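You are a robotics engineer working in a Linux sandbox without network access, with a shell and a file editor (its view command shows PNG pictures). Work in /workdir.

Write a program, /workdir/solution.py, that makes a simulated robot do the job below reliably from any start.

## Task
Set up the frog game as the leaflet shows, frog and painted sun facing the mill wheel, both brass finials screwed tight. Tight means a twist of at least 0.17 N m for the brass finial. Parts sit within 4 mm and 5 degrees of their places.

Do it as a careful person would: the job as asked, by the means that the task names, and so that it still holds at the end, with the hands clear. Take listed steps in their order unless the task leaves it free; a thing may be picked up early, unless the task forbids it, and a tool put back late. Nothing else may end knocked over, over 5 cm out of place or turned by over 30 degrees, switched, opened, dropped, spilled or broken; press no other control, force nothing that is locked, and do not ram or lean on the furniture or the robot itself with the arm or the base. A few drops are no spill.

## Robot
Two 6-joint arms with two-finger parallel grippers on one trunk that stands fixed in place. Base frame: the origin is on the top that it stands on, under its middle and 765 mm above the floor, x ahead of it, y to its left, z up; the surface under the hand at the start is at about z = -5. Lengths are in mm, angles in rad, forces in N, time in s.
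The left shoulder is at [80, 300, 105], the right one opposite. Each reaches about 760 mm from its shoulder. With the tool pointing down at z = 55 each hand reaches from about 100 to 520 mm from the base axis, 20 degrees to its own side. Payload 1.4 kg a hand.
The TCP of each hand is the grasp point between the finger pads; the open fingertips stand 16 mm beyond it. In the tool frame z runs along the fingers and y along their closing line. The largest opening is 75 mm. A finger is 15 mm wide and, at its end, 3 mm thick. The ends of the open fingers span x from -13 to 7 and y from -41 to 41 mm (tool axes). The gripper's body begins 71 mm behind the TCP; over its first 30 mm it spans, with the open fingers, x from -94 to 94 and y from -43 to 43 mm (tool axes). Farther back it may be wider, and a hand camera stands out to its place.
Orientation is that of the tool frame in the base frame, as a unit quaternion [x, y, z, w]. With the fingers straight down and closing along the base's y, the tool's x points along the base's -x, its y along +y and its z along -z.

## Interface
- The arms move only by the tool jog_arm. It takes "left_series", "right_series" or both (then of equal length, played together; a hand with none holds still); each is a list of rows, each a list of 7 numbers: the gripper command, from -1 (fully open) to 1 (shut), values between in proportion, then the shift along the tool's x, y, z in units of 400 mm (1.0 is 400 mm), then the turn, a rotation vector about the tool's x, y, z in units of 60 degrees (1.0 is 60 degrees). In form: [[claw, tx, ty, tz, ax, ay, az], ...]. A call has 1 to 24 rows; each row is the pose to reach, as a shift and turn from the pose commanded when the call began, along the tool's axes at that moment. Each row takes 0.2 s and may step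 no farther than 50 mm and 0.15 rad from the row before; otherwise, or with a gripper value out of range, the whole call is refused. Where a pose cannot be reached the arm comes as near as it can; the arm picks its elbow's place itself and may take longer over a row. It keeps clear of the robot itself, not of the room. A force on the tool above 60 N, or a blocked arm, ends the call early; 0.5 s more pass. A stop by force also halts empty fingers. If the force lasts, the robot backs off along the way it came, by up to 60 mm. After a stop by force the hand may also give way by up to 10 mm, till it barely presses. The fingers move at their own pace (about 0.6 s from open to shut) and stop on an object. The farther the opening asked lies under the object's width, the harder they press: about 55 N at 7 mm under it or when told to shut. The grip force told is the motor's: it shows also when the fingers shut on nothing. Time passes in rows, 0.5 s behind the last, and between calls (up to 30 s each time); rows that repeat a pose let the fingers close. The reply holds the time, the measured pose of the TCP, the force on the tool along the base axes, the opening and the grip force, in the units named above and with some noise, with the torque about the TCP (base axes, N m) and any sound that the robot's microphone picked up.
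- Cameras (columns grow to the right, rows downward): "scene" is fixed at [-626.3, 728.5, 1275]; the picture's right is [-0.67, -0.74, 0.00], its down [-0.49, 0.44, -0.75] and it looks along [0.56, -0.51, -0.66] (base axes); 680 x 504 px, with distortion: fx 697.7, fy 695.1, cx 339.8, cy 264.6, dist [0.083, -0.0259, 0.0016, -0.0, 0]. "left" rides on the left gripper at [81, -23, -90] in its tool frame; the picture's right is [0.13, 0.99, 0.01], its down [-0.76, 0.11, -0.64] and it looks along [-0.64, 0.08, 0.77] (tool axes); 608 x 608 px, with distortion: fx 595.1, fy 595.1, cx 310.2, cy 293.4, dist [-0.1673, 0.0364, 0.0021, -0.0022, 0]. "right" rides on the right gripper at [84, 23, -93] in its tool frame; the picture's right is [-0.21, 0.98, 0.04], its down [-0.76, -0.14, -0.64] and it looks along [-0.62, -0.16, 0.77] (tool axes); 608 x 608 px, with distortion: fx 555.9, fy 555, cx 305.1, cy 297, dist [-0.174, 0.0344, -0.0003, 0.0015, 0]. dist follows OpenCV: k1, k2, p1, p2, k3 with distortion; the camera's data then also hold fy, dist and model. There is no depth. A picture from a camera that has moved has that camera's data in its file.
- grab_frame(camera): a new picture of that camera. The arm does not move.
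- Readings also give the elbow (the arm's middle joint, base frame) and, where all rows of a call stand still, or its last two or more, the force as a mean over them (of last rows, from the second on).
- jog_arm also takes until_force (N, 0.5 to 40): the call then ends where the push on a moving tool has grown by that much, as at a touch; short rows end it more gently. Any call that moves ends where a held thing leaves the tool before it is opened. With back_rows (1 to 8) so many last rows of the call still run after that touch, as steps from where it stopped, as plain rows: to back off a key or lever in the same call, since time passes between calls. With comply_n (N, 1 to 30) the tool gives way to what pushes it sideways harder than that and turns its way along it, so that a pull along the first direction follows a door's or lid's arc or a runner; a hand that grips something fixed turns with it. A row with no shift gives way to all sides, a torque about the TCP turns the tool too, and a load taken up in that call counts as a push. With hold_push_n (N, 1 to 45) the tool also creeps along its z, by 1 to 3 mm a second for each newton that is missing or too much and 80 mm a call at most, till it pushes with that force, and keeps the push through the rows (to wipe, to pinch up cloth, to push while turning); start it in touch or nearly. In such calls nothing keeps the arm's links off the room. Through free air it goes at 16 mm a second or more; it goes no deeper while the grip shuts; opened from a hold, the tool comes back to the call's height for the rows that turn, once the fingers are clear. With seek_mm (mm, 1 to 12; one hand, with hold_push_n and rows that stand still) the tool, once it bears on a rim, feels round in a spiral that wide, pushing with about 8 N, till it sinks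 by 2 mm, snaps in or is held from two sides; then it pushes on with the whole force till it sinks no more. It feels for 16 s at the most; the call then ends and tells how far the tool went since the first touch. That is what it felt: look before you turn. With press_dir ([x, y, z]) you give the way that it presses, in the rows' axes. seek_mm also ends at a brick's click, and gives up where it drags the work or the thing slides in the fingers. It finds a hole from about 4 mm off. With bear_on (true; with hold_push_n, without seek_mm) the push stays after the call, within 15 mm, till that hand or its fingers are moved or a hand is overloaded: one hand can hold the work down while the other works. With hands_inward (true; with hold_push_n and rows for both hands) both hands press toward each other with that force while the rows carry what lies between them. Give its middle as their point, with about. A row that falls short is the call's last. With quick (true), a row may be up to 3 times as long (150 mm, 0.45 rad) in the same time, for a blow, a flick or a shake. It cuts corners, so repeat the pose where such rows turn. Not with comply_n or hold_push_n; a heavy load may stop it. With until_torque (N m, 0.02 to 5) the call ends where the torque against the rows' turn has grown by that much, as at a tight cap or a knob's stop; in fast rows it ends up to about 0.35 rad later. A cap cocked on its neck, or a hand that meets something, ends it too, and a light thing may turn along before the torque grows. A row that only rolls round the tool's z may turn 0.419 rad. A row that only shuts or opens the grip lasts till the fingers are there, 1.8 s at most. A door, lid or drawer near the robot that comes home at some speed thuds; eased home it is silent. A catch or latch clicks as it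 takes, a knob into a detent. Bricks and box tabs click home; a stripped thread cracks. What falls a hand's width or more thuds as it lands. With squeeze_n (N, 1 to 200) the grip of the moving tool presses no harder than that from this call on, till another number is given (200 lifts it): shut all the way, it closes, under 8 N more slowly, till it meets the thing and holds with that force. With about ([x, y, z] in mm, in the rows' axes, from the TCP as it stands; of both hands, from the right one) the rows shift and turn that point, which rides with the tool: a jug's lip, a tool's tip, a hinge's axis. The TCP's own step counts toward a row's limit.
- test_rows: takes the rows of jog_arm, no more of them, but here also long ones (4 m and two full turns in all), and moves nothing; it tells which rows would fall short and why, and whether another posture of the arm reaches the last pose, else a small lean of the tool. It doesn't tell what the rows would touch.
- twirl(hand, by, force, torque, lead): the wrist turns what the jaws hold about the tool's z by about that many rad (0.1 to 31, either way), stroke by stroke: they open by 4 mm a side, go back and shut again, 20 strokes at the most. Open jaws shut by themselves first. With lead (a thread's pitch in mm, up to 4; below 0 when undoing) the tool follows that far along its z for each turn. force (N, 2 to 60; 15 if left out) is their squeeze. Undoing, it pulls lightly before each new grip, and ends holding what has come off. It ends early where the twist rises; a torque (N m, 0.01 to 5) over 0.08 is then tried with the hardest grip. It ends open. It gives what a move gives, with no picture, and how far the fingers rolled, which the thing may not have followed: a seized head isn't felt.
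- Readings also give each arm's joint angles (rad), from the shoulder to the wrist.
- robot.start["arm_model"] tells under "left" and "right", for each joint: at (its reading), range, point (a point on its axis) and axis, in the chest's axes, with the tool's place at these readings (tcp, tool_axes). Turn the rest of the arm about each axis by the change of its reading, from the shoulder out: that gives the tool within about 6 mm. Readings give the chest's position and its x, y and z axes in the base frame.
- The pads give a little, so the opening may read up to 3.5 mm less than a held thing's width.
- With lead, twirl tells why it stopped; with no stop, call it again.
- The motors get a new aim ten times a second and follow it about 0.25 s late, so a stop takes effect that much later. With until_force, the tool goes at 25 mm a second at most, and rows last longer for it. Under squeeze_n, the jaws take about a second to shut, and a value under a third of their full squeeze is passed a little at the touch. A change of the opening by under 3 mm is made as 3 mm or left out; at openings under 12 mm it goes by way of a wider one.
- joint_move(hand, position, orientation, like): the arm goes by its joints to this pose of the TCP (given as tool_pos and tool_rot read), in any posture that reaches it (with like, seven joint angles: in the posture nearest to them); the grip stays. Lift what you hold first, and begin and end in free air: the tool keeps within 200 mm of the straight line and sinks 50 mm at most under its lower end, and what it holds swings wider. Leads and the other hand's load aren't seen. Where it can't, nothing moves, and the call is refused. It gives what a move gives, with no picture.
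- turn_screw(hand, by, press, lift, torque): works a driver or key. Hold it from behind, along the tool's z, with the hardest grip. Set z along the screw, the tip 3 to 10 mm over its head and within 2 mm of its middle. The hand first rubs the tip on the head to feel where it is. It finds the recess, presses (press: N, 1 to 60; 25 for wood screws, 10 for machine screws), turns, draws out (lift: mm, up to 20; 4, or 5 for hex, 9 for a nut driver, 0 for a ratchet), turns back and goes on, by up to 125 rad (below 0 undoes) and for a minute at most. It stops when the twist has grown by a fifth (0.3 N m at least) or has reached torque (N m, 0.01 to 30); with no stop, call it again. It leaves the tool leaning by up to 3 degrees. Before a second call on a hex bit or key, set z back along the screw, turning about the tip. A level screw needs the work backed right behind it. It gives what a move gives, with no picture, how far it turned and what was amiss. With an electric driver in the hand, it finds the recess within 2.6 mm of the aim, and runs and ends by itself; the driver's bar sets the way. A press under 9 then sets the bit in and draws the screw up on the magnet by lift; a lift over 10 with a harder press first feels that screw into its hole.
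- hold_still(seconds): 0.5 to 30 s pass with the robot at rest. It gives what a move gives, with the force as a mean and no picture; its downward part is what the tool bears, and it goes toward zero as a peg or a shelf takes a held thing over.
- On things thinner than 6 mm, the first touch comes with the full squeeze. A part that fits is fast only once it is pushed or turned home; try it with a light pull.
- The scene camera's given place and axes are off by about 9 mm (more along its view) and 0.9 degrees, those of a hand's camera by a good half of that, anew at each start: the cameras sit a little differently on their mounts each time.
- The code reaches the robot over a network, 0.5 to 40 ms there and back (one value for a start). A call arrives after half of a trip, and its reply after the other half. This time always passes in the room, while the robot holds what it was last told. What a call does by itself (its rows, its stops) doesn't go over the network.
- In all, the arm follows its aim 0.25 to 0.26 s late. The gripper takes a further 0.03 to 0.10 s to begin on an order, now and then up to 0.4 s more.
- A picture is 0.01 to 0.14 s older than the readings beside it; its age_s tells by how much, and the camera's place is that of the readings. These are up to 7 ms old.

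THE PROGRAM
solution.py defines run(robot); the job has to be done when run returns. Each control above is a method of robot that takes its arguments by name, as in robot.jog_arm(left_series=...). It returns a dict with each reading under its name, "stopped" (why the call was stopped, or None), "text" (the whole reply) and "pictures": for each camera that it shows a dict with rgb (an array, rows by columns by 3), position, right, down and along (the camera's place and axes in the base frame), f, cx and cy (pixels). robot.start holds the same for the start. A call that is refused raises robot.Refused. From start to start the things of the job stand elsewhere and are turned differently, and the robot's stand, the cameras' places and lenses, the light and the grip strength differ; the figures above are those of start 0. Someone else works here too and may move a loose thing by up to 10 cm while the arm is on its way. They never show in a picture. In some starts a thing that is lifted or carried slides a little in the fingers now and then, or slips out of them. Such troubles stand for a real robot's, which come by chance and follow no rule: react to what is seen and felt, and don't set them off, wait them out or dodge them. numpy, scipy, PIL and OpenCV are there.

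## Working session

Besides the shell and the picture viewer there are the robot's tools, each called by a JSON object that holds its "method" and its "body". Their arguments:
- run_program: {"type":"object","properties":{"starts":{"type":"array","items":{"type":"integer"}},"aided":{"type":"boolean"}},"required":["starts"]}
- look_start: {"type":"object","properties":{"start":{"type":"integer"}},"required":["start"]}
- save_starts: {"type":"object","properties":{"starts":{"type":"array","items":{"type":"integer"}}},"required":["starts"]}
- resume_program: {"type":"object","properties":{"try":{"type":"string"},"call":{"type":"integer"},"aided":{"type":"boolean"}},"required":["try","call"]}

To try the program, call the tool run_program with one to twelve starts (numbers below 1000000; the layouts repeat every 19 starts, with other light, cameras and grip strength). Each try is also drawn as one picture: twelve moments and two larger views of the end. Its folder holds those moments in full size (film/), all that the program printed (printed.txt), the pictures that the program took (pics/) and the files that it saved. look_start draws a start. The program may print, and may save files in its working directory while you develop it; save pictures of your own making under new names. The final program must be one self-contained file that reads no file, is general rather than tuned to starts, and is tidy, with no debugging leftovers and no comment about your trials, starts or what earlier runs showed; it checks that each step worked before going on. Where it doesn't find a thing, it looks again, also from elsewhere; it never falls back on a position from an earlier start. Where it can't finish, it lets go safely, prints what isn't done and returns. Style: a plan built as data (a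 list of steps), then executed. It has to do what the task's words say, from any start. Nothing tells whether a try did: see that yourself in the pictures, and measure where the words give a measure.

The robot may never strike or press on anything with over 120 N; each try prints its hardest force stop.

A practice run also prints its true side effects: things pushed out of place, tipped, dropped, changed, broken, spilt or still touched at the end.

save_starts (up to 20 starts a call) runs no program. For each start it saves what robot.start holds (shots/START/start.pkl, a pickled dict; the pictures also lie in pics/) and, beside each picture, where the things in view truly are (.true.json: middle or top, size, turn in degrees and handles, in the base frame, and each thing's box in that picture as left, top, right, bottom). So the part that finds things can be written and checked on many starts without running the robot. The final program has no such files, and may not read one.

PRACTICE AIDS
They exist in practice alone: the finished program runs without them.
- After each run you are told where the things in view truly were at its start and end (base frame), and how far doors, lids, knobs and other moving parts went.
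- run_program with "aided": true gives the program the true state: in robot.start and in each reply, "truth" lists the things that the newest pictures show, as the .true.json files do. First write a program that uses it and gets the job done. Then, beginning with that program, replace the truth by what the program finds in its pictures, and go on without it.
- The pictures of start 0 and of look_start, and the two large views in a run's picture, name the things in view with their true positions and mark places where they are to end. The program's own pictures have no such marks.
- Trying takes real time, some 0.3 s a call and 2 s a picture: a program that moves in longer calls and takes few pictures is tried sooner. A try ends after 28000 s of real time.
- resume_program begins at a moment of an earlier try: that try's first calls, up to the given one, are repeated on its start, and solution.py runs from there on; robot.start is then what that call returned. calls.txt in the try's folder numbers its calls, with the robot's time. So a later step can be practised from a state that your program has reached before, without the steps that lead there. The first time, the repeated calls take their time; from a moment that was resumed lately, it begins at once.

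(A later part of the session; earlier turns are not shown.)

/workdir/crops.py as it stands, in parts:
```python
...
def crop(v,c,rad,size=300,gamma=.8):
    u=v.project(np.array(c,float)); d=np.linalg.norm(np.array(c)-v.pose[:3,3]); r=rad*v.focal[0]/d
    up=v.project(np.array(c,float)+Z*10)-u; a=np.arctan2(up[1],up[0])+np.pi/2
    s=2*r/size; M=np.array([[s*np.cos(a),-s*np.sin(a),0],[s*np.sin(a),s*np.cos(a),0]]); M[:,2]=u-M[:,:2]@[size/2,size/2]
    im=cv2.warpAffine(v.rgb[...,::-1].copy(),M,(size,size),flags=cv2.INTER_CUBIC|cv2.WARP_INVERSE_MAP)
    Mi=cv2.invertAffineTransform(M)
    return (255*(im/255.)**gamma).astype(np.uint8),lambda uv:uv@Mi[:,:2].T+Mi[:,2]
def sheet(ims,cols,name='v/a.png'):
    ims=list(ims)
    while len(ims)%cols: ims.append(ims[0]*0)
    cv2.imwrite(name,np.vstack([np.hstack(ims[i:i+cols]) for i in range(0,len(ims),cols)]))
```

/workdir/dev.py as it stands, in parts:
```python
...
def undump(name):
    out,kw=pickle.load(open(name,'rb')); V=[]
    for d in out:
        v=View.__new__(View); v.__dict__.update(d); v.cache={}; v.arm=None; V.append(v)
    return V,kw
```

```bash
cd /workdir; cat src/c_arm.py dev.py ex1.py ex2.py lib.py crops.py tr.py
```

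```text
# ---------------------------------------------------------------- the arms

UPPER_ARM, FOREARM, WRIST_LINK = 264.06, np.array([-60.0, 0, 245.0]), 74.0
TCP_FROM_WRIST = np.array([44.0, 0, 166.25])
LINK_MASSES = (1.4, 1.0, 0.45, 1.1)
FRICTION_LAG = np.array([0.11, 0.17, 0.14, 0.10, 0.15, 0.19]) * DEG
OPEN_WIDTH = 75.0


class Arm:
    """One arm: its kinematics, the errors of its readings, and its moves.

    Joints are counted alike for both arms: yaw, shoulder, elbow, wrist pitch, wrist yaw, roll.
    `motors` are joint angles as read; `joints` are the true ones.
    """

    def __init__(self, robot, name):
        self.robot, self.name = robot, name
        start, used = robot.start, [0, 1, 3, 4, 5, 6]
        model = start["arm_model"][name]
        self.side = 1 if name == "left" else -1
        self.signs = np.array([-self.side, 1, 1, 1, -self.side, -self.side])
        self.zero = np.array([0, 0, 0, 0, np.pi / 2, 0])
        self.range = np.sort((np.array(model["range"])[used] - self.zero[:, None]) * self.signs[:, None])
        self.base = self.told_base = np.array([*model["point"][0][:2], start["chest position"][2]])
        self.offset, self.sag, self.backlash = np.zeros(6), np.zeros(6), np.zeros(6)
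        self.lash = np.zeros(6)
        self.motors = None
        self.claw = -1.0
        self.note(start)
        self.commanded = self.read
        self.told_mount = inv(self.read) @ View(start["pictures"][name]).told
        self.mount = self.told_mount

    def links(self, joints):
        """Poses of the shoulder, elbow, wrist pitch joint, wrist and tool."""
        q = np.asarray(joints, float)
        shoulder = shift(self.base) @ spins(2, q[..., 0]) @ shift(20, 0, 0) @ spins(1, q[..., 1])
        elbow = shoulder @ shift(0, 0, UPPER_ARM) @ spins(1, q[..., 2])
        pitch = elbow @ shift(FOREARM) @ spins(1, q[..., 3])
        wrist = pitch @ shift(0, 0, WRIST_LINK) @ spins(0, q[..., 4])
        return shoulder, elbow, pitch, wrist, wrist @ spins(2, q[..., 5]) @ shift(TCP_FROM_WRIST)

    def forward(self, joints):
        return self.links(joints)[-1]

    def solve(self, poses):
        """Joints for tool poses, and how far (rad) they stay within the limits; below 0 is out of reach."""
        poses = np.asarray(poses)
        wrist = poses[..., :3, 3] - poses[..., :3, :3] @ TCP_FROM_WRIST - self.base
        yaw = np.arctan2(wrist[..., 1], wrist[..., 0])
        rot = spins(2, -yaw) @ poses
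        pitch = np.arctan2(rot[..., 0, 2], rot[..., 2, 2]) % (2 * np.pi)
        out = np.hypot(wrist[..., 0], wrist[..., 1]) - 20 - WRIST_LINK * np.sin(pitch)
        up = wrist[..., 2] - WRIST_LINK * np.cos(pitch)
        fore = np.linalg.norm(FOREARM)
        cos = (out ** 2 + up ** 2 - UPPER_ARM ** 2 - fore ** 2) / (2 * UPPER_ARM * fore)
        bend = np.arccos(np.clip(cos, -1, 1))
        shoulder = np.arctan2(out, up) - np.arctan2(fore * np.sin(bend), UPPER_ARM + fore * np.cos(bend))
        elbow = bend + np.arctan2(-FOREARM[0], FOREARM[2])
        joints = np.stack([yaw, shoulder, elbow, pitch - shoulder - elbow, -np.arcsin(np.clip(rot[..., 1, 2], -1, 1)),
                           np.arctan2(rot[..., 1, 0], rot[..., 1, 1])], -1)
        motors = joints - self.offset
        room = np.minimum(motors - self.range[:, 0], self.range[:, 1] - motors).min(-1)
        return joints, np.minimum(room, np.where(cos < 1, bend - 0.2, 0.8 - cos))

    def motors_at(self, reading):
        return self.solve(shift(self.base - self.told_base) @ reading)[0]

    def reading_at(self, motors):
        return shift(self.told_base - self.base) @ self.forward(motors)

    def loads(self, joints):
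        """The torque that gravity puts on each joint, in N m."""
        shoulder, elbow, pitch, wrist, tool = self.links(joints)
        p = [f[..., :3, 3] for f in (shoulder, elbow, pitch, wrist, tool)]
        middles = [(p[0] + p[1]) / 2, (p[1] + p[2]) / 2, 0.3 * p[2] + 0.7 * p[3], 0.8 * p[3] + 0.2 * p[4]]
        axes = [shoulder[..., :3, 1]] * 3 + [wrist[..., :3, 0], tool[..., :3, 2]]
        torques = [np.zeros(p[0].shape[:-1])]
        for axis, k in zip(axes, (0, 1, 2, 3, 3)):
            lever = sum(m * (c - p[k]) for m, c in zip(LINK_MASSES[k:], middles[k:]))
            torques.append((np.cross(lever, -9.81e-3 * Z) * axis).sum(-1))
        return np.stack(torques, -1)

    def true_joints(self, motors, lash):
        return motors + self.offset + self.sag * self.loads(motors) - self.backlash * lash

    def motor_joints(self, joints, lash):
        return joints - self.offset - self.sag * self.loads(joints - self.offset) + self.backlash * lash

    @property
    def joints(self):
        return self.true_joints(self.motors, self.lash)

    @property
    def tool(self):
        return self.forward(self.joints)

    def note(self, reply):
        """Takes in the readings of a reply."""
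        self.read = frame(Rotation.from_quat(reply[self.name + "_tool_rot"]).as_matrix(),
                          reply[self.name + "_tool_pos"])
        self.width = reply[self.name + "_width"]
        self.force = np.array(reply[self.name + "_wrist_force"])
        self.torque = np.array(reply[self.name + "_ft_torque"])
        self.moved_to(self.motors_at(self.read))

    def moved_to(self, motors):
        if self.motors is not None:
            self.lash = np.clip(self.lash + (motors - self.motors) / (0.15 * DEG), -1, 1)
        self.motors = motors

    def picture(self):
        view = View(self.robot.grab_frame(camera=self.name)["pictures"][self.name], self)
        self.moved_to(self.motors_at(view.told @ inv(self.told_mount)))
        view.joints, view.lash, view.width = self.motors, self.lash, self.width
        view.pose = self.tool @ self.mount
        return view

    def send(self, poses, **options):
        """Sends commanded poses as rows.  Gives the reply of the last call."""
        while True:
            rows, origin = [], inv(self.commanded)
            for pose in poses[:20]:
                step = origin @ pose
                if rows and np.linalg.norm(rotvec(step)) > 2.4:
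                    break
                rows.append([float(v) for v in (self.claw, *step[:3, 3] / 400, *rotvec(step) / (60 * DEG))])
            reply = self.robot.jog_arm(**{self.name + "_series": rows}, **options)
            self.note(reply)
            self.cut_short = bool(reply["stopped"]) or "out of reach" in reply["text"]
            self.commanded = self.read if self.cut_short else poses[len(rows) - 1]
            poses = poses[len(rows):]
            if self.cut_short or not poses:
                return reply

    def follow(self, path, pace=40.0, **options):
        """Moves through true joint angles, at most `pace` mm a row."""
        path = np.vstack([self.joints, path])
        dense = np.vstack([np.linspace(a, b, int(np.abs(b - a).max() / (pace / 4000)) + 2)[1:]
                           for a, b in zip(path, path[1:])])
        way = np.clip((dense - np.vstack([np.tile(path[0], (4, 1)), dense])[:len(dense)]) / (0.1 * DEG), -1, 1)
        way += (1 - np.abs(way)) * self.lash
        motors = np.clip(self.motor_joints(dense, way) + FRICTION_LAG * way,
                         self.range[:, 0] + 0.004, self.range[:, 1] - 0.004)
        aims, poses, last = self.reading_at(motors), [], self.commanded
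        for aim, following in zip(aims, [*aims[1:], None]):
            if following is not None:
                far, angle = gap(last, following)
                if far < pace and angle < pace / 300:
                    continue
            far, angle = gap(last, aim)
            count = int(max(far / 48, angle / 0.145)) + 1
            poses += [between(last, aim, (i + 1) / count) for i in range(count)]
            last = aim
        return self.send(poses, **options)

    def straight(self, goal, start=None):
        """Joints along a straight line of the tool, and the least room to the limits on it."""
        start = self.tool if start is None else start
        far, angle = gap(start, goal)
        count = int(max(far / 6, angle / 0.04)) + 1
        joints, room = self.solve([between(start, goal, (i + 1) / count) for i in range(count)])
        return joints, room.min()

    def settle(self, goal, within=0.35, tries=5):
        """Nudges the command until the tool, which trails it, rests at `goal`."""
        wanted = self.solve(goal)[0]
        for _ in range(tries):
            far, angle = gap(self.tool, goal)
            if far < within and angle < within * 0.6 * DEG:
                break
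            miss = wanted - self.joints
            way = np.clip(miss / (0.05 * DEG), -1, 1)
            aim = self.motors_at(self.commanded)
            slack = np.clip(FRICTION_LAG - (aim - self.motors) * np.sign(miss), 0, 2 * FRICTION_LAG)
            play = self.backlash * (1 - self.lash * np.sign(miss))
            aim = aim + np.clip(miss, -0.03, 0.03) + way * (0.8 * slack + play)
            self.send([self.reading_at(np.clip(aim, self.range[:, 0] + 0.004, self.range[:, 1] - 0.004))])
        return gap(self.tool, goal)[0]

    def grip(self, width, **options):
        self.claw = float(np.clip(1 - 2 * width / OPEN_WIDTH, -1, 1))
        return self.send([self.commanded], **options)


def calibrate(arms, views, cabinet):
    """Fits the arms' errors and the cabinet's pose to the views in which the cabinet was registered."""
    doubt = np.r_[np.r_[[0.7, 0.5, 0.5, 4, 4, 4], [1e-3, 0.04, 0.1, 0.3, 0.6, 1.0], [0.04] + [0.025] * 5] * DEG,
                  12, 12, 3]
    usual = np.r_[np.r_[np.zeros(6), [0, 0.01, 0.0, 0.1, 0.6, 1.2], [0.12, 0.02, 0.01, 0.01, 0.03, 0.05]] * DEG,
                  0, 0, 0]
    groups = []
    for arm in arms:
        own = [v for v in views if v.arm is arm]
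        motors = np.array([v.joints for v in own]).reshape(-1, 6)
        groups.append((motors, arm.loads(motors), np.array([v.lash for v in own]).reshape(-1, 6),
                       np.array([inv(v.on_cabinet) for v in own]).reshape(-1, 4, 4)))

    def unpack(v):
        placed = shift(cabinet[:3, 3] + v[:3]) @ turn(Z, heading(cabinet) + v[3] * DEG)
        return placed, [(usual + doubt * w[:21], arm.finger_mount @ twist(arm.mount_doubt @ w[21:]))
                        for arm, w in zip(arms, v[4:].reshape(len(arms), 27))]

    def misses(v):
        placed, errors = unpack(v)
        out = [v[:4] / 100, v[4:]]
        for arm, (motors, loads, lash, seen), (e, mount) in zip(arms, groups, errors):
            if len(motors):
                tool = arm.forward(motors + e[:6] + e[6:12] * loads - e[12:18] * lash)
                miss = inv(placed) @ shift(arm.told_base + e[18:] - arm.base) @ tool @ mount @ seen
                miss = np.c_[miss[:, :3, 3] / 0.4, rotvec(miss) / (0.1 * DEG)]
                out.append((miss / (1 + (miss ** 2).mean(1, keepdims=True) / 4) ** 0.4).ravel())
        return np.concatenate(out)

    placed, errors = unpack(least_squares(misses, np.zeros(4 + 27 * len(arms)), max_nfev=60).x)
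    for arm, (e, mount) in zip(arms, errors):
        arm.offset, arm.sag, arm.backlash = e[:6], e[6:12], e[12:18]
        arm.base, arm.mount = arm.told_base + e[18:], mount
    return placed


import pickle, time
np.set_printoptions(precision=2, suppress=True, linewidth=200)
def truth_of(reply):
    T={}
    for t in reply.get('truth',[]): T.setdefault(t['name'].split()[-1],[]).append(t)
    return T
def dump(name,views,**kw):
    out=[]
    for v in views:
        d={k:x for k,x in v.__dict__.items() if k not in('cache','arm')}; d['hand']=v.arm.name if v.arm else None; out.append(d)
    pickle.dump((out,kw),open(name,'wb'))
def undump(name):
    out,kw=pickle.load(open(name,'rb')); V=[]
    for d in out:
        v=View.__new__(View); v.__dict__.update(d); v.cache={}; v.arm=None; V.append(v)
    return V,kw
def aim(arm,target,dist,rot):
    return frame(rot[:3,:3],np.array(target)-dist*(rot@arm.mount)[:3,2]-rot[:3,:3]@arm.mount[:3,3])
def go(arm,T,pace=40):
    q,room=arm.solve(T)
    if room<0.01: print('unreach',T[:3,3],room); return False
    r=arm.follow([q],pace)
    if arm.cut_short: print('CUT',r['stopped'],[l for l in r['text'].split('\n') if 'reach' in l])
    return True
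def line(arm,T,pace=15,**kw):
    q,room=arm.straight(T)
    if room<0.0: print('unreach line',T[:3,3],room)
    r=arm.follow(q,pace,**kw)
    if arm.cut_short: print('CUT',r['stopped'],[l for l in r['text'].split('\n') if 'reach' in l])
    return r
def reg(v,cab,rough=False):
    s=inv(v.pose)@cab
    res=[fit_cabinet(v,g,(10,6,4,3,2,2)) for g in (guess_cabinet(v,s) if rough else [])+[s]]
    s,n,m,info=max(res,key=lambda a:a[1])
    if n>150 and n>.35*m: v.on_cabinet=inv(s)
    return v.on_cabinet is not None
def setup(robot):
    R,L=Arm(robot,'right'),Arm(robot,'left')
    for a in (R,L): a.finger_mount=a.mount; a.mount_doubt=np.diag([5,5,5,.4*DEG,.4*DEG,.4*DEG])
    T=truth_of(robot.start); c=T['cabinet'][0]
    cab=shift(*c['centre'][:2],c['foot_top_z'][1])@turn(Z,(c['yaw']+90)*DEG); C=cab[:3,3]
    views=[]
    go(R,shift(220,-480,220)@tool_rot(-.7,.45)); go(L,shift(330,230,230)@tool_rot(-.3,.55))
    rng=np.random.default_rng(1)
    for arm,n in((R,12),(L,8)):
        k=0
        while k<n:
            if arm is R: rot=tool_rot(*rng.uniform([-40,-10,-110],[40,55,110])*DEG); d=rng.uniform(190,360)
            else: rot=tool_rot(*rng.uniform([-90,20,-90],[-20,70,90])*DEG); d=rng.uniform(300,480)
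            P=aim(arm,C,d,rot)
            pts=apply(P,[[0,0,16],[84,23,-93],[-94,0,-50],[0,41,16],[0,-41,16]])
            if (rot@arm.mount)[2,2]>-.45 or pts[:,2].min()<110 or pts[:,0].max()>560 or (pts[:,1].max()>C[1]+130 and pts[:,2].min()<190) or arm.solve(P)[1]<.08: continue
            go(arm,P); v=arm.picture(); k+=1
            if reg(v,cab,True): views.append(v)
        go(arm,shift(220,-480,220)@tool_rot(-.7,.45) if arm is R else shift(260,250,280)@tool_rot(-.3,.6))
    cab=calibrate([R,L],views,cab)
    for v in views:
        v.pose=v.arm.forward(v.arm.true_joints(v.joints,v.lash))@v.arm.mount
    print('cab',cab[:3,3],heading(cab)/DEG,c['centre'],len(views),np.array([np.linalg.norm((inv(cab)@v.pose@inv(v.on_cabinet))[:3,3]) for v in views]))
    for a in(R,L): print(a.name,a.offset/DEG,a.sag/DEG,a.backlash/DEG,a.mount[:3,3]-a.told_mount[:3,3],a.base-a.told_base)
    return R,L,cab,T,views
def run(robot):
    R,L,cab,T,views=setup(robot)
    fv=[]
    for a in (R,L):
        for w in (75,40,20,0):
            a.grip(w); fv.append(a.picture())
        a.grip(75)
    out=[]; rng=np.random.default_rng(2)
    def orbit(arm,name,c,n,dr,zmin,safe):
        c=np.array(c,float); got=[]
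        for it in range(3000):
            rot=tool_rot(*rng.uniform([-150,-10,-110],[100,70,110])*DEG); P=aim(arm,c,rng.uniform(*dr),rot@np.eye(4))
            P=P@shift(0,0,0)
            pts=apply(P,[[0,0,16],[84,23,-93],[100,23,-93],[-94,0,-50],[0,41,16],[0,-41,16]])
            if pts[:,2].min()<zmin or pts[:,0].max()>540 or arm.solve(P)[1]<.06 or pts[:,0].min()<130 and abs(pts[:,1]).min()<420: continue
            if (pts[:,1].max()>cab[1,3]-160 and pts[:,2].min()<85): continue
            got.append(P)
        if not got: print('none',name); return
        sel=[got[0]]
        while len(sel)<n: sel.append(max(got,key=lambda P:min(np.linalg.norm((P@arm.mount)[:3,2]-(S@arm.mount)[:3,2]) for S in sel)))
        for P in sel:
            q=arm.solve(P)[0]; up=q.copy(); up[1]-=.3
            arm.follow([up,q]); v=arm.picture(); v.name=name; v.target=c; out.append(v); arm.follow([up])
    for name in('frog','fork','wheel','bridge','finial'):
        for t in T[name]: orbit(R,name,t['centre'],5,(150,230),70 if name!='bridge' else 45,None)
    go(R,shift(220,-400,240)@tool_rot(0,.55))
    for t in T['post']: orbit(R,'post',np.array(t['centre'])+[0,0,55],4,(150,260),165,None)
    go(R,shift(220,-480,220)@tool_rot(-.7,.45))
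    dump('views.pkl',out,cab=cab,T=T); dump('fing.pkl',fv,mounts={a.name:(a.told_mount,a.mount) for a in(R,L)})
import glob
exec(''.join(open(f).read() for f in sorted(glob.glob('/workdir/src/[a-x]_*.py')))+open('/workdir/dev.py').read())
class Fake:
    def __init__(s,n): s.start=pickle.load(open(f'/workdir/shots/{n}/start.pkl','rb'))
from lib import *
def crop(v,c,rad,size=300,gamma=.8):
    u=v.project(np.array(c,float)); d=np.linalg.norm(np.array(c)-v.pose[:3,3]); r=rad*v.focal[0]/d
    up=v.project(np.array(c,float)+Z*10)-u; a=np.arctan2(up[1],up[0])+np.pi/2
    s=2*r/size; M=np.array([[s*np.cos(a),-s*np.sin(a),0],[s*np.sin(a),s*np.cos(a),0]]); M[:,2]=u-M[:,:2]@[size/2,size/2]
    im=cv2.warpAffine(v.rgb[...,::-1].copy(),M,(size,size),flags=cv2.INTER_CUBIC|cv2.WARP_INVERSE_MAP)
    Mi=cv2.invertAffineTransform(M)
    return (255*(im/255.)**gamma).astype(np.uint8),lambda uv:uv@Mi[:,:2].T+Mi[:,2]
def sheet(ims,cols,name='v/a.png'):
    ims=list(ims)
    while len(ims)%cols: ims.append(ims[0]*0)
    cv2.imwrite(name,np.vstack([np.hstack(ims[i:i+cols]) for i in range(0,len(ims),cols)]))
import json,sys
for s in sys.argv[1:]:
    T={}
    for c in ('scene','left','right'):
        for t in json.load(open(f'shots/{s}/pics/000_{c}.true.json'))['things']:
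            T[(t['name'],tuple(t['centre']))]=t
    print(s,'; '.join('%s(%d,%d,%d y%d t%d)'%(t['name'].split()[-1],*t['centre'],t.get('yaw',0),t.get('tilt',0)) for k,t in sorted(T.items())))
```

View /workdir/start0/pics/000_scene.png

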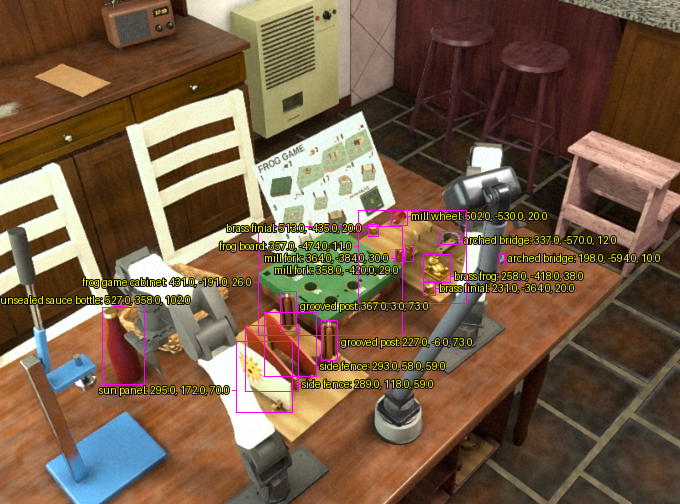

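```bash
cd /workdir; python3 tr.py 0 1 2 3 4 5 6 7 8 9 10 11 12 13 14 15 16 17 18; ls runs/005_start0/pics; python3 -c "
import json;d=json.load(open('shots/0/pics/000_scene.true.json'));print(d.keys());print(json.dumps(d)[:3000])"
```

```text
0 bridge(198,-594,10 y-136 t90); bridge(337,-570,12 y53 t90); finial(231,-364,20 y125 t0); finial(513,-435,20 y106 t0); frog(258,-418,38 y92 t0); board(357,-474,11 y-88 t0); cabinet(431,-191,26 y-88 t0); post(227,-6,73 y91 t0); post(367,3,73 y94 t0); fork(358,-420,29 y8 t0); fork(364,-384,30 y-88 t0); wheel(502,-530,20 y-81 t11); fence(289,118,59 y-86 t0); fence(293,58,59 y-86 t0); panel(295,172,70 y-171 t2); bottle(527,358,102 y55 t0)
1 bridge(214,-658,17 y60 t90); bridge(476,-636,17 y-3 t90); finial(358,-570,25 y-170 t0); finial(407,-501,25 y26 t0); frog(513,-569,42 y-38 t0); capper(387,438,185 y0 t0); cabinet(439,-249,31 y-98 t0); post(267,-34,78 y88 t0); post(407,-38,78 y88 t0); fork(367,-517,35 y180 t0); fork(380,-435,34 y88 t0); wheel(345,-660,25 y146 t0); fence(338,24,64 y-92 t0); fence(340,84,64 y-92 t0); panel(342,144,77 y178 t0); bottle(567,286,107 y-26 t0)
2 bridge(224,-601,20 y-71 t0); bridge(350,-611,13 y-15 t90); finial(514,-530,21 y124 t0); finial(538,-433,21 y-150 t0); frog(364,-430,38 y103 t0); capper(361,487,181 y5 t0); cabinet(472,-211,27 y-85 t0); post(302,-34,74 y95 t0); post(442,-23,74 y9 t0); fork(395,-474,30 y-166 t0); fork(412,-407,31 y-85 t0); wheel(470,-469,21 y95 t0); fence(362,91,60 y-85 t0); fence(367,31,60 y-85 t0); panel(358,151,73 y5 t0); bottle(593,288,103 y53 t0)
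3 bridge(123,-645,13 y53 t90); bridge(223,-541,31 y68 t4); finial(284,-691,21 y-104 t0); finial(490,-569,10 y83 t92); frog(206,-457,30 y46 t0); capper(414,371,181 y-6 t0); board(287,-606,13 y-96 t0); cabinet(400,-336,27 y-96 t0); post(272,-115,75 y-171 t0); post(412,-106,75 y94 t0); fork(275,-563,30 y-74 t0); fork(306,-518,31 y-96 t0); wheel(419,-655,21 y159 t11); fence(334,9,61 y-86 t0); fence(338,-50,61 y-86 t0); panel(330,69,74 y4 t0)
4 bridge(52,-636,25 y-123 t0); bridge(272,-598,17 y21 t90); finial(374,-709,25 y55 t0); finial(461,-548,13 y82 t92); frog(175,-441,34 y10 t0); capper(422,381,185 y-8 t0); board(253,-589,17 y-98 t0); cabinet(377,-324,31 y-98 t0); post(222,-103,79 y-90 t0); post(362,-102,79 y90 t0); fork(257,-498,34 y171 t0); fork(267,-561,35 y-107 t0); wheel(392,-625,25 y-133 t0); fence(290,18,65 y-90 t0); fence(291,-42,65 y-90 t0); panel(290,78,78 y-180 t0)
5 bridge(136,-536,23 y-110 t0); bridge(314,-601,15 y-153 t90); finial(188,-378,23 y-100 t0); finial(413,-382,23 y-24 t0); frog(309,-403,41 y174 t0); board(346,-484,15 y-92 t0); cabinet(441,-208,29 y-92 t0); post(265,7,77 y87 t0); post(405,1,77 y-88 t0); fork(357,-455,33 y-92 t0); fork(359,-395,33 y-92 t0); wheel(455,-513,23 y138 t0); fence(337,64,63 y-93 t0); fence(340,124,63 y-93 t0); panel(343,184,76 y177 t0); bottle(589,276,105 y25 t0)
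6 bridge(174,-665,10 y-165 t93); bridge(403,-589,14 y-89 t90); finial(453,-509,22 y78 t0); finial(476,-649,22 y42 t0); frog(252,-373,28 y158 t39); capper(362,426,182 y1 t0); cabinet(431,-278,28 y-89 t0); post(243,-93,75 y95 t0); post(382,-82,75 y0 t0); fork(336,-469,31 y113 t0); fork(342,-526,31 y-92 t6); wheel(386,-668,21 y176 t11); fence(302,32,61 y-85 t0); fence(307,-27,61 y-85 t0); panel(298,92,74 y-175 t0); bottle(511,216,104 y42 t0)
7 bridge(253,-611,13 y-159 t90); bridge(405,-496,13 y-85 t90); finial(532,-417,21 y-178 t0); finial(541,-477,21 y175 t0); frog(343,-593,39 y-127 t0); board(334,106,16 y-84 t0); cabinet(451,-186,27 y-86 t0); post(274,9,75 y96 t0); post(414,25,75 y4 t0); fork(391,-381,31 y-94 t0); fork(396,-441,31 y-95 t0); wheel(505,-570,21 y165 t0); fence(330,136,61 y-84 t0); fence(337,77,61 y-84 t0); panel(324,196,74 y-174 t0); bottle(581,368,104 y-12 t0)
8 bridge(186,-638,9 y-37 t98); bridge(442,-514,13 y41 t90); finial(245,-416,21 y-5 t0); finial(531,-536,21 y-42 t0); frog(295,-519,38 y56 t2); capper(384,463,181 y1 t0); cabinet(448,-241,27 y-89 t0); post(298,-33,74 y4 t0); post(436,-10,74 y6 t0); fork(375,-432,31 y-89 t0); fork(376,-492,31 y-89 t0); wheel(470,-596,21 y-125 t0); fence(347,97,60 y-81 t0); fence(357,38,60 y-81 t0); panel(338,156,73 y9 t0); bottle(532,306,103 y54 t0)
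9 bridge(207,-724,15 y170 t0); bridge(327,-615,8 y135 t90); finial(456,-587,16 y-157 t0); finial(503,-500,16 y80 t0); frog(238,-405,20 y120 t41); bell(416,376,256 y0 t0); capper(416,391,176 y-3 t0); cabinet(440,-316,22 y-93 t0); post(297,-83,69 y86 t0); post(437,-92,69 y86 t0); fork(326,-566,25 y-103 t0); fork(357,-503,26 y-93 t0); wheel(538,-647,6 y-93 t101); fence(370,-28,55 y-93 t0); fence(374,32,55 y-94 t0); panel(378,92,68 y176 t0)
10 bridge(121,-635,24 y140 t0); bridge(251,-641,16 y138 t90); finial(403,-590,24 y21 t0); frog(247,-422,42 y112 t2); capper(402,456,184 y-4 t0); board(299,-524,16 y-94 t0); cabinet(404,-251,30 y-94 t0); post(273,-46,78 y-91 t0); post(413,-48,78 y-176 t0); fork(311,-495,34 y-94 t0); fork(315,-435,34 y-86 t0); wheel(302,-552,24 y-94 t0); fence(343,13,64 y-91 t0); fence(344,73,64 y-91 t0); panel(345,133,77 y-1 t0); bottle(552,213,106 y-37 t0)
11 bridge(161,-589,15 y88 t0); bridge(307,-439,7 y-91 t90); finial(225,-403,15 y-132 t0); finial(502,-424,15 y-60 t0); frog(356,-573,33 y-106 t0); capper(378,482,175 y0 t0); cabinet(424,-223,21 y-90 t0); post(263,-29,69 y10 t0); post(403,-20,69 y90 t0); fork(360,-429,25 y-88 t0); fork(362,-511,24 y-7 t0); wheel(485,-604,15 y-96 t0); fence(324,95,55 y-86 t0); fence(328,35,55 y-86 t0); panel(331,147,65 y178 t2); bottle(554,317,97 y-55 t0)
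12 bridge(260,-692,20 y-148 t0); bridge(362,-623,29 y-164 t1); finial(436,-485,20 y54 t0); finial(531,-473,20 y-120 t0); frog(507,-641,38 y98 t0); board(373,-544,12 y-86 t0); cabinet(440,-259,26 y-86 t0); post(250,-71,74 y95 t0); post(389,-60,74 y96 t0); fork(359,-475,29 y84 t0); fork(385,-494,29 y-91 t0); wheel(255,-399,11 y-112 t0); fence(309,54,60 y-85 t0); fence(314,-6,60 y-85 t0); panel(305,114,73 y5 t0); bottle(504,283,103 y15 t0)
13 bridge(173,-671,16 y112 t0); bridge(420,-647,9 y46 t90); finial(382,-580,17 y41 t0); finial(445,-491,17 y147 t0); frog(234,-441,34 y-80 t0); bell(352,417,257 y0 t0); capper(351,432,177 y2 t0); cabinet(437,-263,23 y-87 t0); post(264,-73,70 y-75 t0); post(401,-47,70 y7 t0); fork(370,-463,27 y-88 t0); fork(372,-523,27 y-88 t0); wheel(505,-637,17 y-16 t0); fence(310,58,56 y-79 t0); fence(321,-1,56 y-79 t0); panel(299,117,69 y-169 t0)
14 bridge(18,-672,13 y-33 t95); bridge(148,-713,16 y145 t90); finial(275,-690,24 y-53 t0); finial(381,-557,24 y-134 t0); frog(-2,-480,20 y168 t102); bell(452,333,264 y0 t0); capper(456,348,184 y-12 t0); cabinet(357,-353,30 y-102 t0); post(247,-134,77 y163 t0); post(384,-164,77 y164 t0); fork(243,-522,34 y-102 t0); fork(254,-563,33 y67 t0); wheel(280,-620,23 y-154 t11); fence(328,-90,63 y-102 t0); fence(341,-32,63 y-102 t0); panel(354,27,76 y-12 t0)
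15 bridge(248,-648,25 y-73 t0); bridge(530,-506,9 y-105 t90); finial(268,-433,8 y63 t0); finial(444,-465,17 y36 t0); frog(321,-516,34 y107 t2); capper(351,407,177 y4 t0); cabinet(449,-294,23 y-86 t0); post(257,-77,70 y94 t0); post(396,-68,70 y94 t0); fork(386,-488,27 y-86 t0); fork(390,-548,27 y-86 t0); wheel(470,-636,16 y103 t11); fence(318,47,56 y-86 t0); fence(322,-12,56 y-86 t0); panel(315,107,69 y-176 t0); bottle(522,270,99 y-40 t0)
16 bridge(212,-555,4 y-171 t91); bridge(322,-408,16 y-61 t64); finial(455,-430,15 y-24 t0); finial(574,-453,6 y-2 t0); frog(225,-385,33 y-158 t2); board(371,116,10 y-81 t0); cabinet(445,-173,21 y-86 t0); post(316,16,69 y5 t0); post(454,37,69 y-76 t0); fork(393,-386,25 y-87 t0); fork(396,-446,25 y93 t0); wheel(534,-531,15 y113 t11); fence(366,145,55 y-81 t0); fence(375,86,55 y-81 t0); panel(358,205,68 y-171 t0); bottle(514,344,97 y21 t0)
17 bridge(153,-640,9 y-116 t101); bridge(483,-533,12 y-154 t90); finial(377,-545,20 y16 t0); finial(422,-486,20 y-129 t0); frog(225,-431,37 y175 t0); bell(425,410,260 y0 t0); capper(426,425,180 y-4 t0); cabinet(427,-287,26 y-93 t0); post(275,-32,73 y-12 t0); post(412,-62,73 y78 t0); fork(335,-504,29 y-74 t0); fork(349,-467,30 y-103 t0); wheel(417,-649,20 y-164 t11); fence(356,12,59 y-102 t0); fence(369,71,59 y-102 t0); panel(382,129,72 y-12 t0)
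18 bridge(225,-605,13 y171 t87); bridge(349,-545,16 y-11 t90); finial(294,-442,24 y154 t0); finial(350,-471,24 y3 t0); frog(566,-575,41 y5 t0); capper(342,447,184 y5 t0); cabinet(455,-252,30 y-85 t0); post(268,-50,77 y-85 t0); post(408,-37,77 y95 t0); fork(408,-519,34 y-85 t0); fork(429,-445,33 y81 t0); wheel(400,-646,24 y69 t0); fence(327,76,63 y-85 t0); fence(332,16,63 y-85 t0); panel(322,136,76 y-175 t0); bottle(533,349,106 y20 t0)
000_left.json
000_left.png
000_right.json
000_right.png
000_scene.json
000_scene.png
002_right.json
002_right.png
004_right.json
004_right.png
006_right.json
006_right.png
008_right.json
008_right.png
011_right.json
011_right.png
013_right.json
013_right.png
015_right.json
015_right.png
017_right.json
017_right.png
019_right.json
019_right.png
022_right.json
022_right.png
024_right.json
024_right.png
026_left.json
026_left.png
028_left.json
028_left.png
dict_keys(['time_s', 'things'])
{"time_s": 0.0, "things": [{"name": "frog game cabinet", "centre": [431.0, -191.0, 26.0], "size": [284.0, 254.0, 62.0], "yaw": -88.0, "tilt": 0, "foot_top_z": [-5.0, 57.0], "box": [258, 226, 402, 335]}, {"name": "grooved post", "centre": [227.0, -6.0, 73.0], "size": [26.0, 26.0, 137.0], "yaw": 91.0, "tilt": 0, "foot_top_z": [5.0, 142.0], "box": [321, 320, 337, 360]}, {"name": "side fence", "centre": [289.0, 118.0, 59.0], "size": [6.0, 162.0, 107.0], "yaw": -86.0, "tilt": 0, "foot_top_z": [6.0, 113.0], "box": [245, 325, 298, 391]}, {"name": "mill fork", "centre": [364.0, -384.0, 30.0], "size": [12.0, 16.0, 50.0], "yaw": -88.0, "tilt": 0, "foot_top_z": [5.0, 55.0], "box": [395, 249, 403, 263]}, {"name": "arched bridge", "centre": [198.0, -594.0, 10.0], "size": [58.0, 16.0, 49.0], "yaw": -136.0, "tilt": 90, "foot_top_z": [-5.0, 24.0], "box": [499, 254, 504, 265]},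 {"name": "grooved post", "centre": [367.0, 3.0, 73.0], "size": [26.0, 26.0, 137.0], "yaw": 94.0, "tilt": 0, "foot_top_z": [5.0, 142.0], "box": [280, 291, 296, 331]}, {"name": "side fence", "centre": [293.0, 58.0, 59.0], "size": [6.0, 162.0, 107.0], "yaw": -86.0, "tilt": 0, "foot_top_z": [6.0, 113.0], "box": [264, 312, 316, 376]}, {"name": "mill fork", "centre": [358.0, -420.0, 29.0], "size": [12.0, 16.0, 50.0], "yaw": 8.0, "tilt": 0, "foot_top_z": [4.0, 54.0], "box": [405, 245, 413, 261]}, {"name": "arched bridge", "centre": [337.0, -570.0, 12.0], "size": [58.0, 16.0, 49.0], "yaw": 53.0, "tilt": 90, "foot_top_z": [4.0, 20.0], "box": [439, 231, 460, 244]}, {"name": "sun panel", "centre": [295.0, 172.0, 70.0], "size": [235.0, 6.0, 125.0], "yaw": -171.0, "tilt": 2, "foot_top_z": [4.0, 137.0], "box": [236, 341, 292, 412]}, {"name": "mill wheel", "centre": [502.0, -530.0, 20.0], "size": [70.0, 32.0, 32.0], "yaw": -81.0, "tilt": 11, "foot_top_z": [1.0, 38.0], "box": [391, 210, 407, 225]}, {"name": "brass frog", "centre": [258.0, -418.0, 38.0], "size": [46.0, 62.0, 67.0], "yaw": 92.0, "tilt": 0, "foot_top_z": [5.0, 72.0], "box": [423, 254, 450, 282]}, {"name": "brass finial", "centre": [513.0, -435.0, 20.0], "size": [30.0, 30.0, 32.0], "yaw": 106.0, "tilt": 0, "foot_top_z": [4.0, 36.0], "box": [368, 224, 378, 236]}, {"name": "brass finial", "centre": [231.0, -364.0, 20.0], "size": [30.0, 30.0, 32.0], "yaw": 125.0, "tilt": 0, "foot_top_z": [4.0, 36.0], "box": [423, 281, 435, 295]}, {"name": "unsealed sauce bottle", "centre": [527.0, 358.0, 102.0], "size": [60.0, 60.0, 214.0], "yaw": 55.0, "tilt": 0, "foot_top_z": [-5.0, 209.0], "box": [102, 307, 144, 384]}, {"name": "frog board", "centre": [357.0, -474.0, 11.0], "size": [250.0, 330.0, 33.0], "yaw": -88.0, "tilt": 0, "foot_top_z":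 [-5.0, 28.0], "box": [358, 210, 466, 303]}]}
```

```bash
cd /workdir; rm -f v/*; python3 -c "
import cv2,numpy as np,glob
fs=sorted(glob.glob('runs/005_start0/pics/0*_*.png'))
fs=[f for f in fs if '000_' not in f]
ims=[cv2.resize(cv2.imread(f)[::-1,::-1],(300,300),interpolation=cv2.INTER_AREA).copy() for f in fs]
for im,f in zip(ims,fs): cv2.putText(im,f[-13:-4],(5,20),0,.6,(0,255,255),2)
while len(ims)%5: ims.append(ims[0]*0)
cv2.imwrite('v/a.png',np.vstack([np.hstack(ims[i:i+5]) for i in range(0,len(ims),5)]))
"
```

```text
(no output)
```

View /workdir/v/a.png

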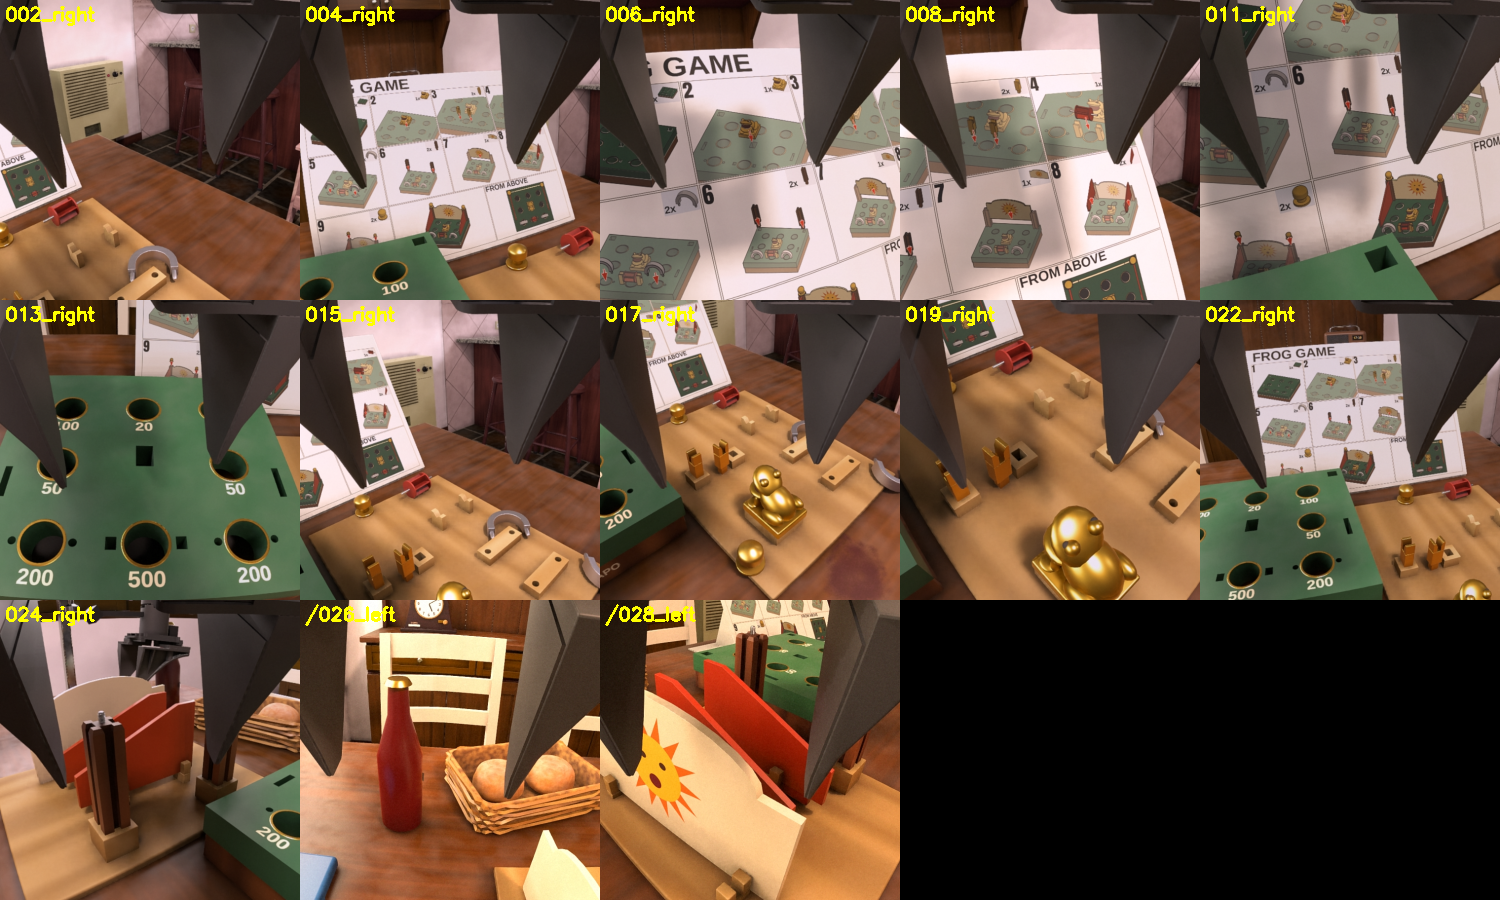

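```bash
cd /workdir; rm -f v/*; cat > t1.py <<'E'
from crops import *
V,kw=undump('runs/009_start2/views.pkl')
off=np.array([12,-4,-2])
idx=[0,1,2,3,4,5,7,10,12,13,15,16,17,20,21,22,23,25,26,28,30,32,40,41]
rad={'frog':48,'fork':32,'wheel':42,'bridge':40,'finial':26,'post':28}
sheet([crop(V[i],V[i].target+off,rad[V[i].name],260)[0] for i in idx],6)
E
python3 t1.py
```

```text
(no output)
```

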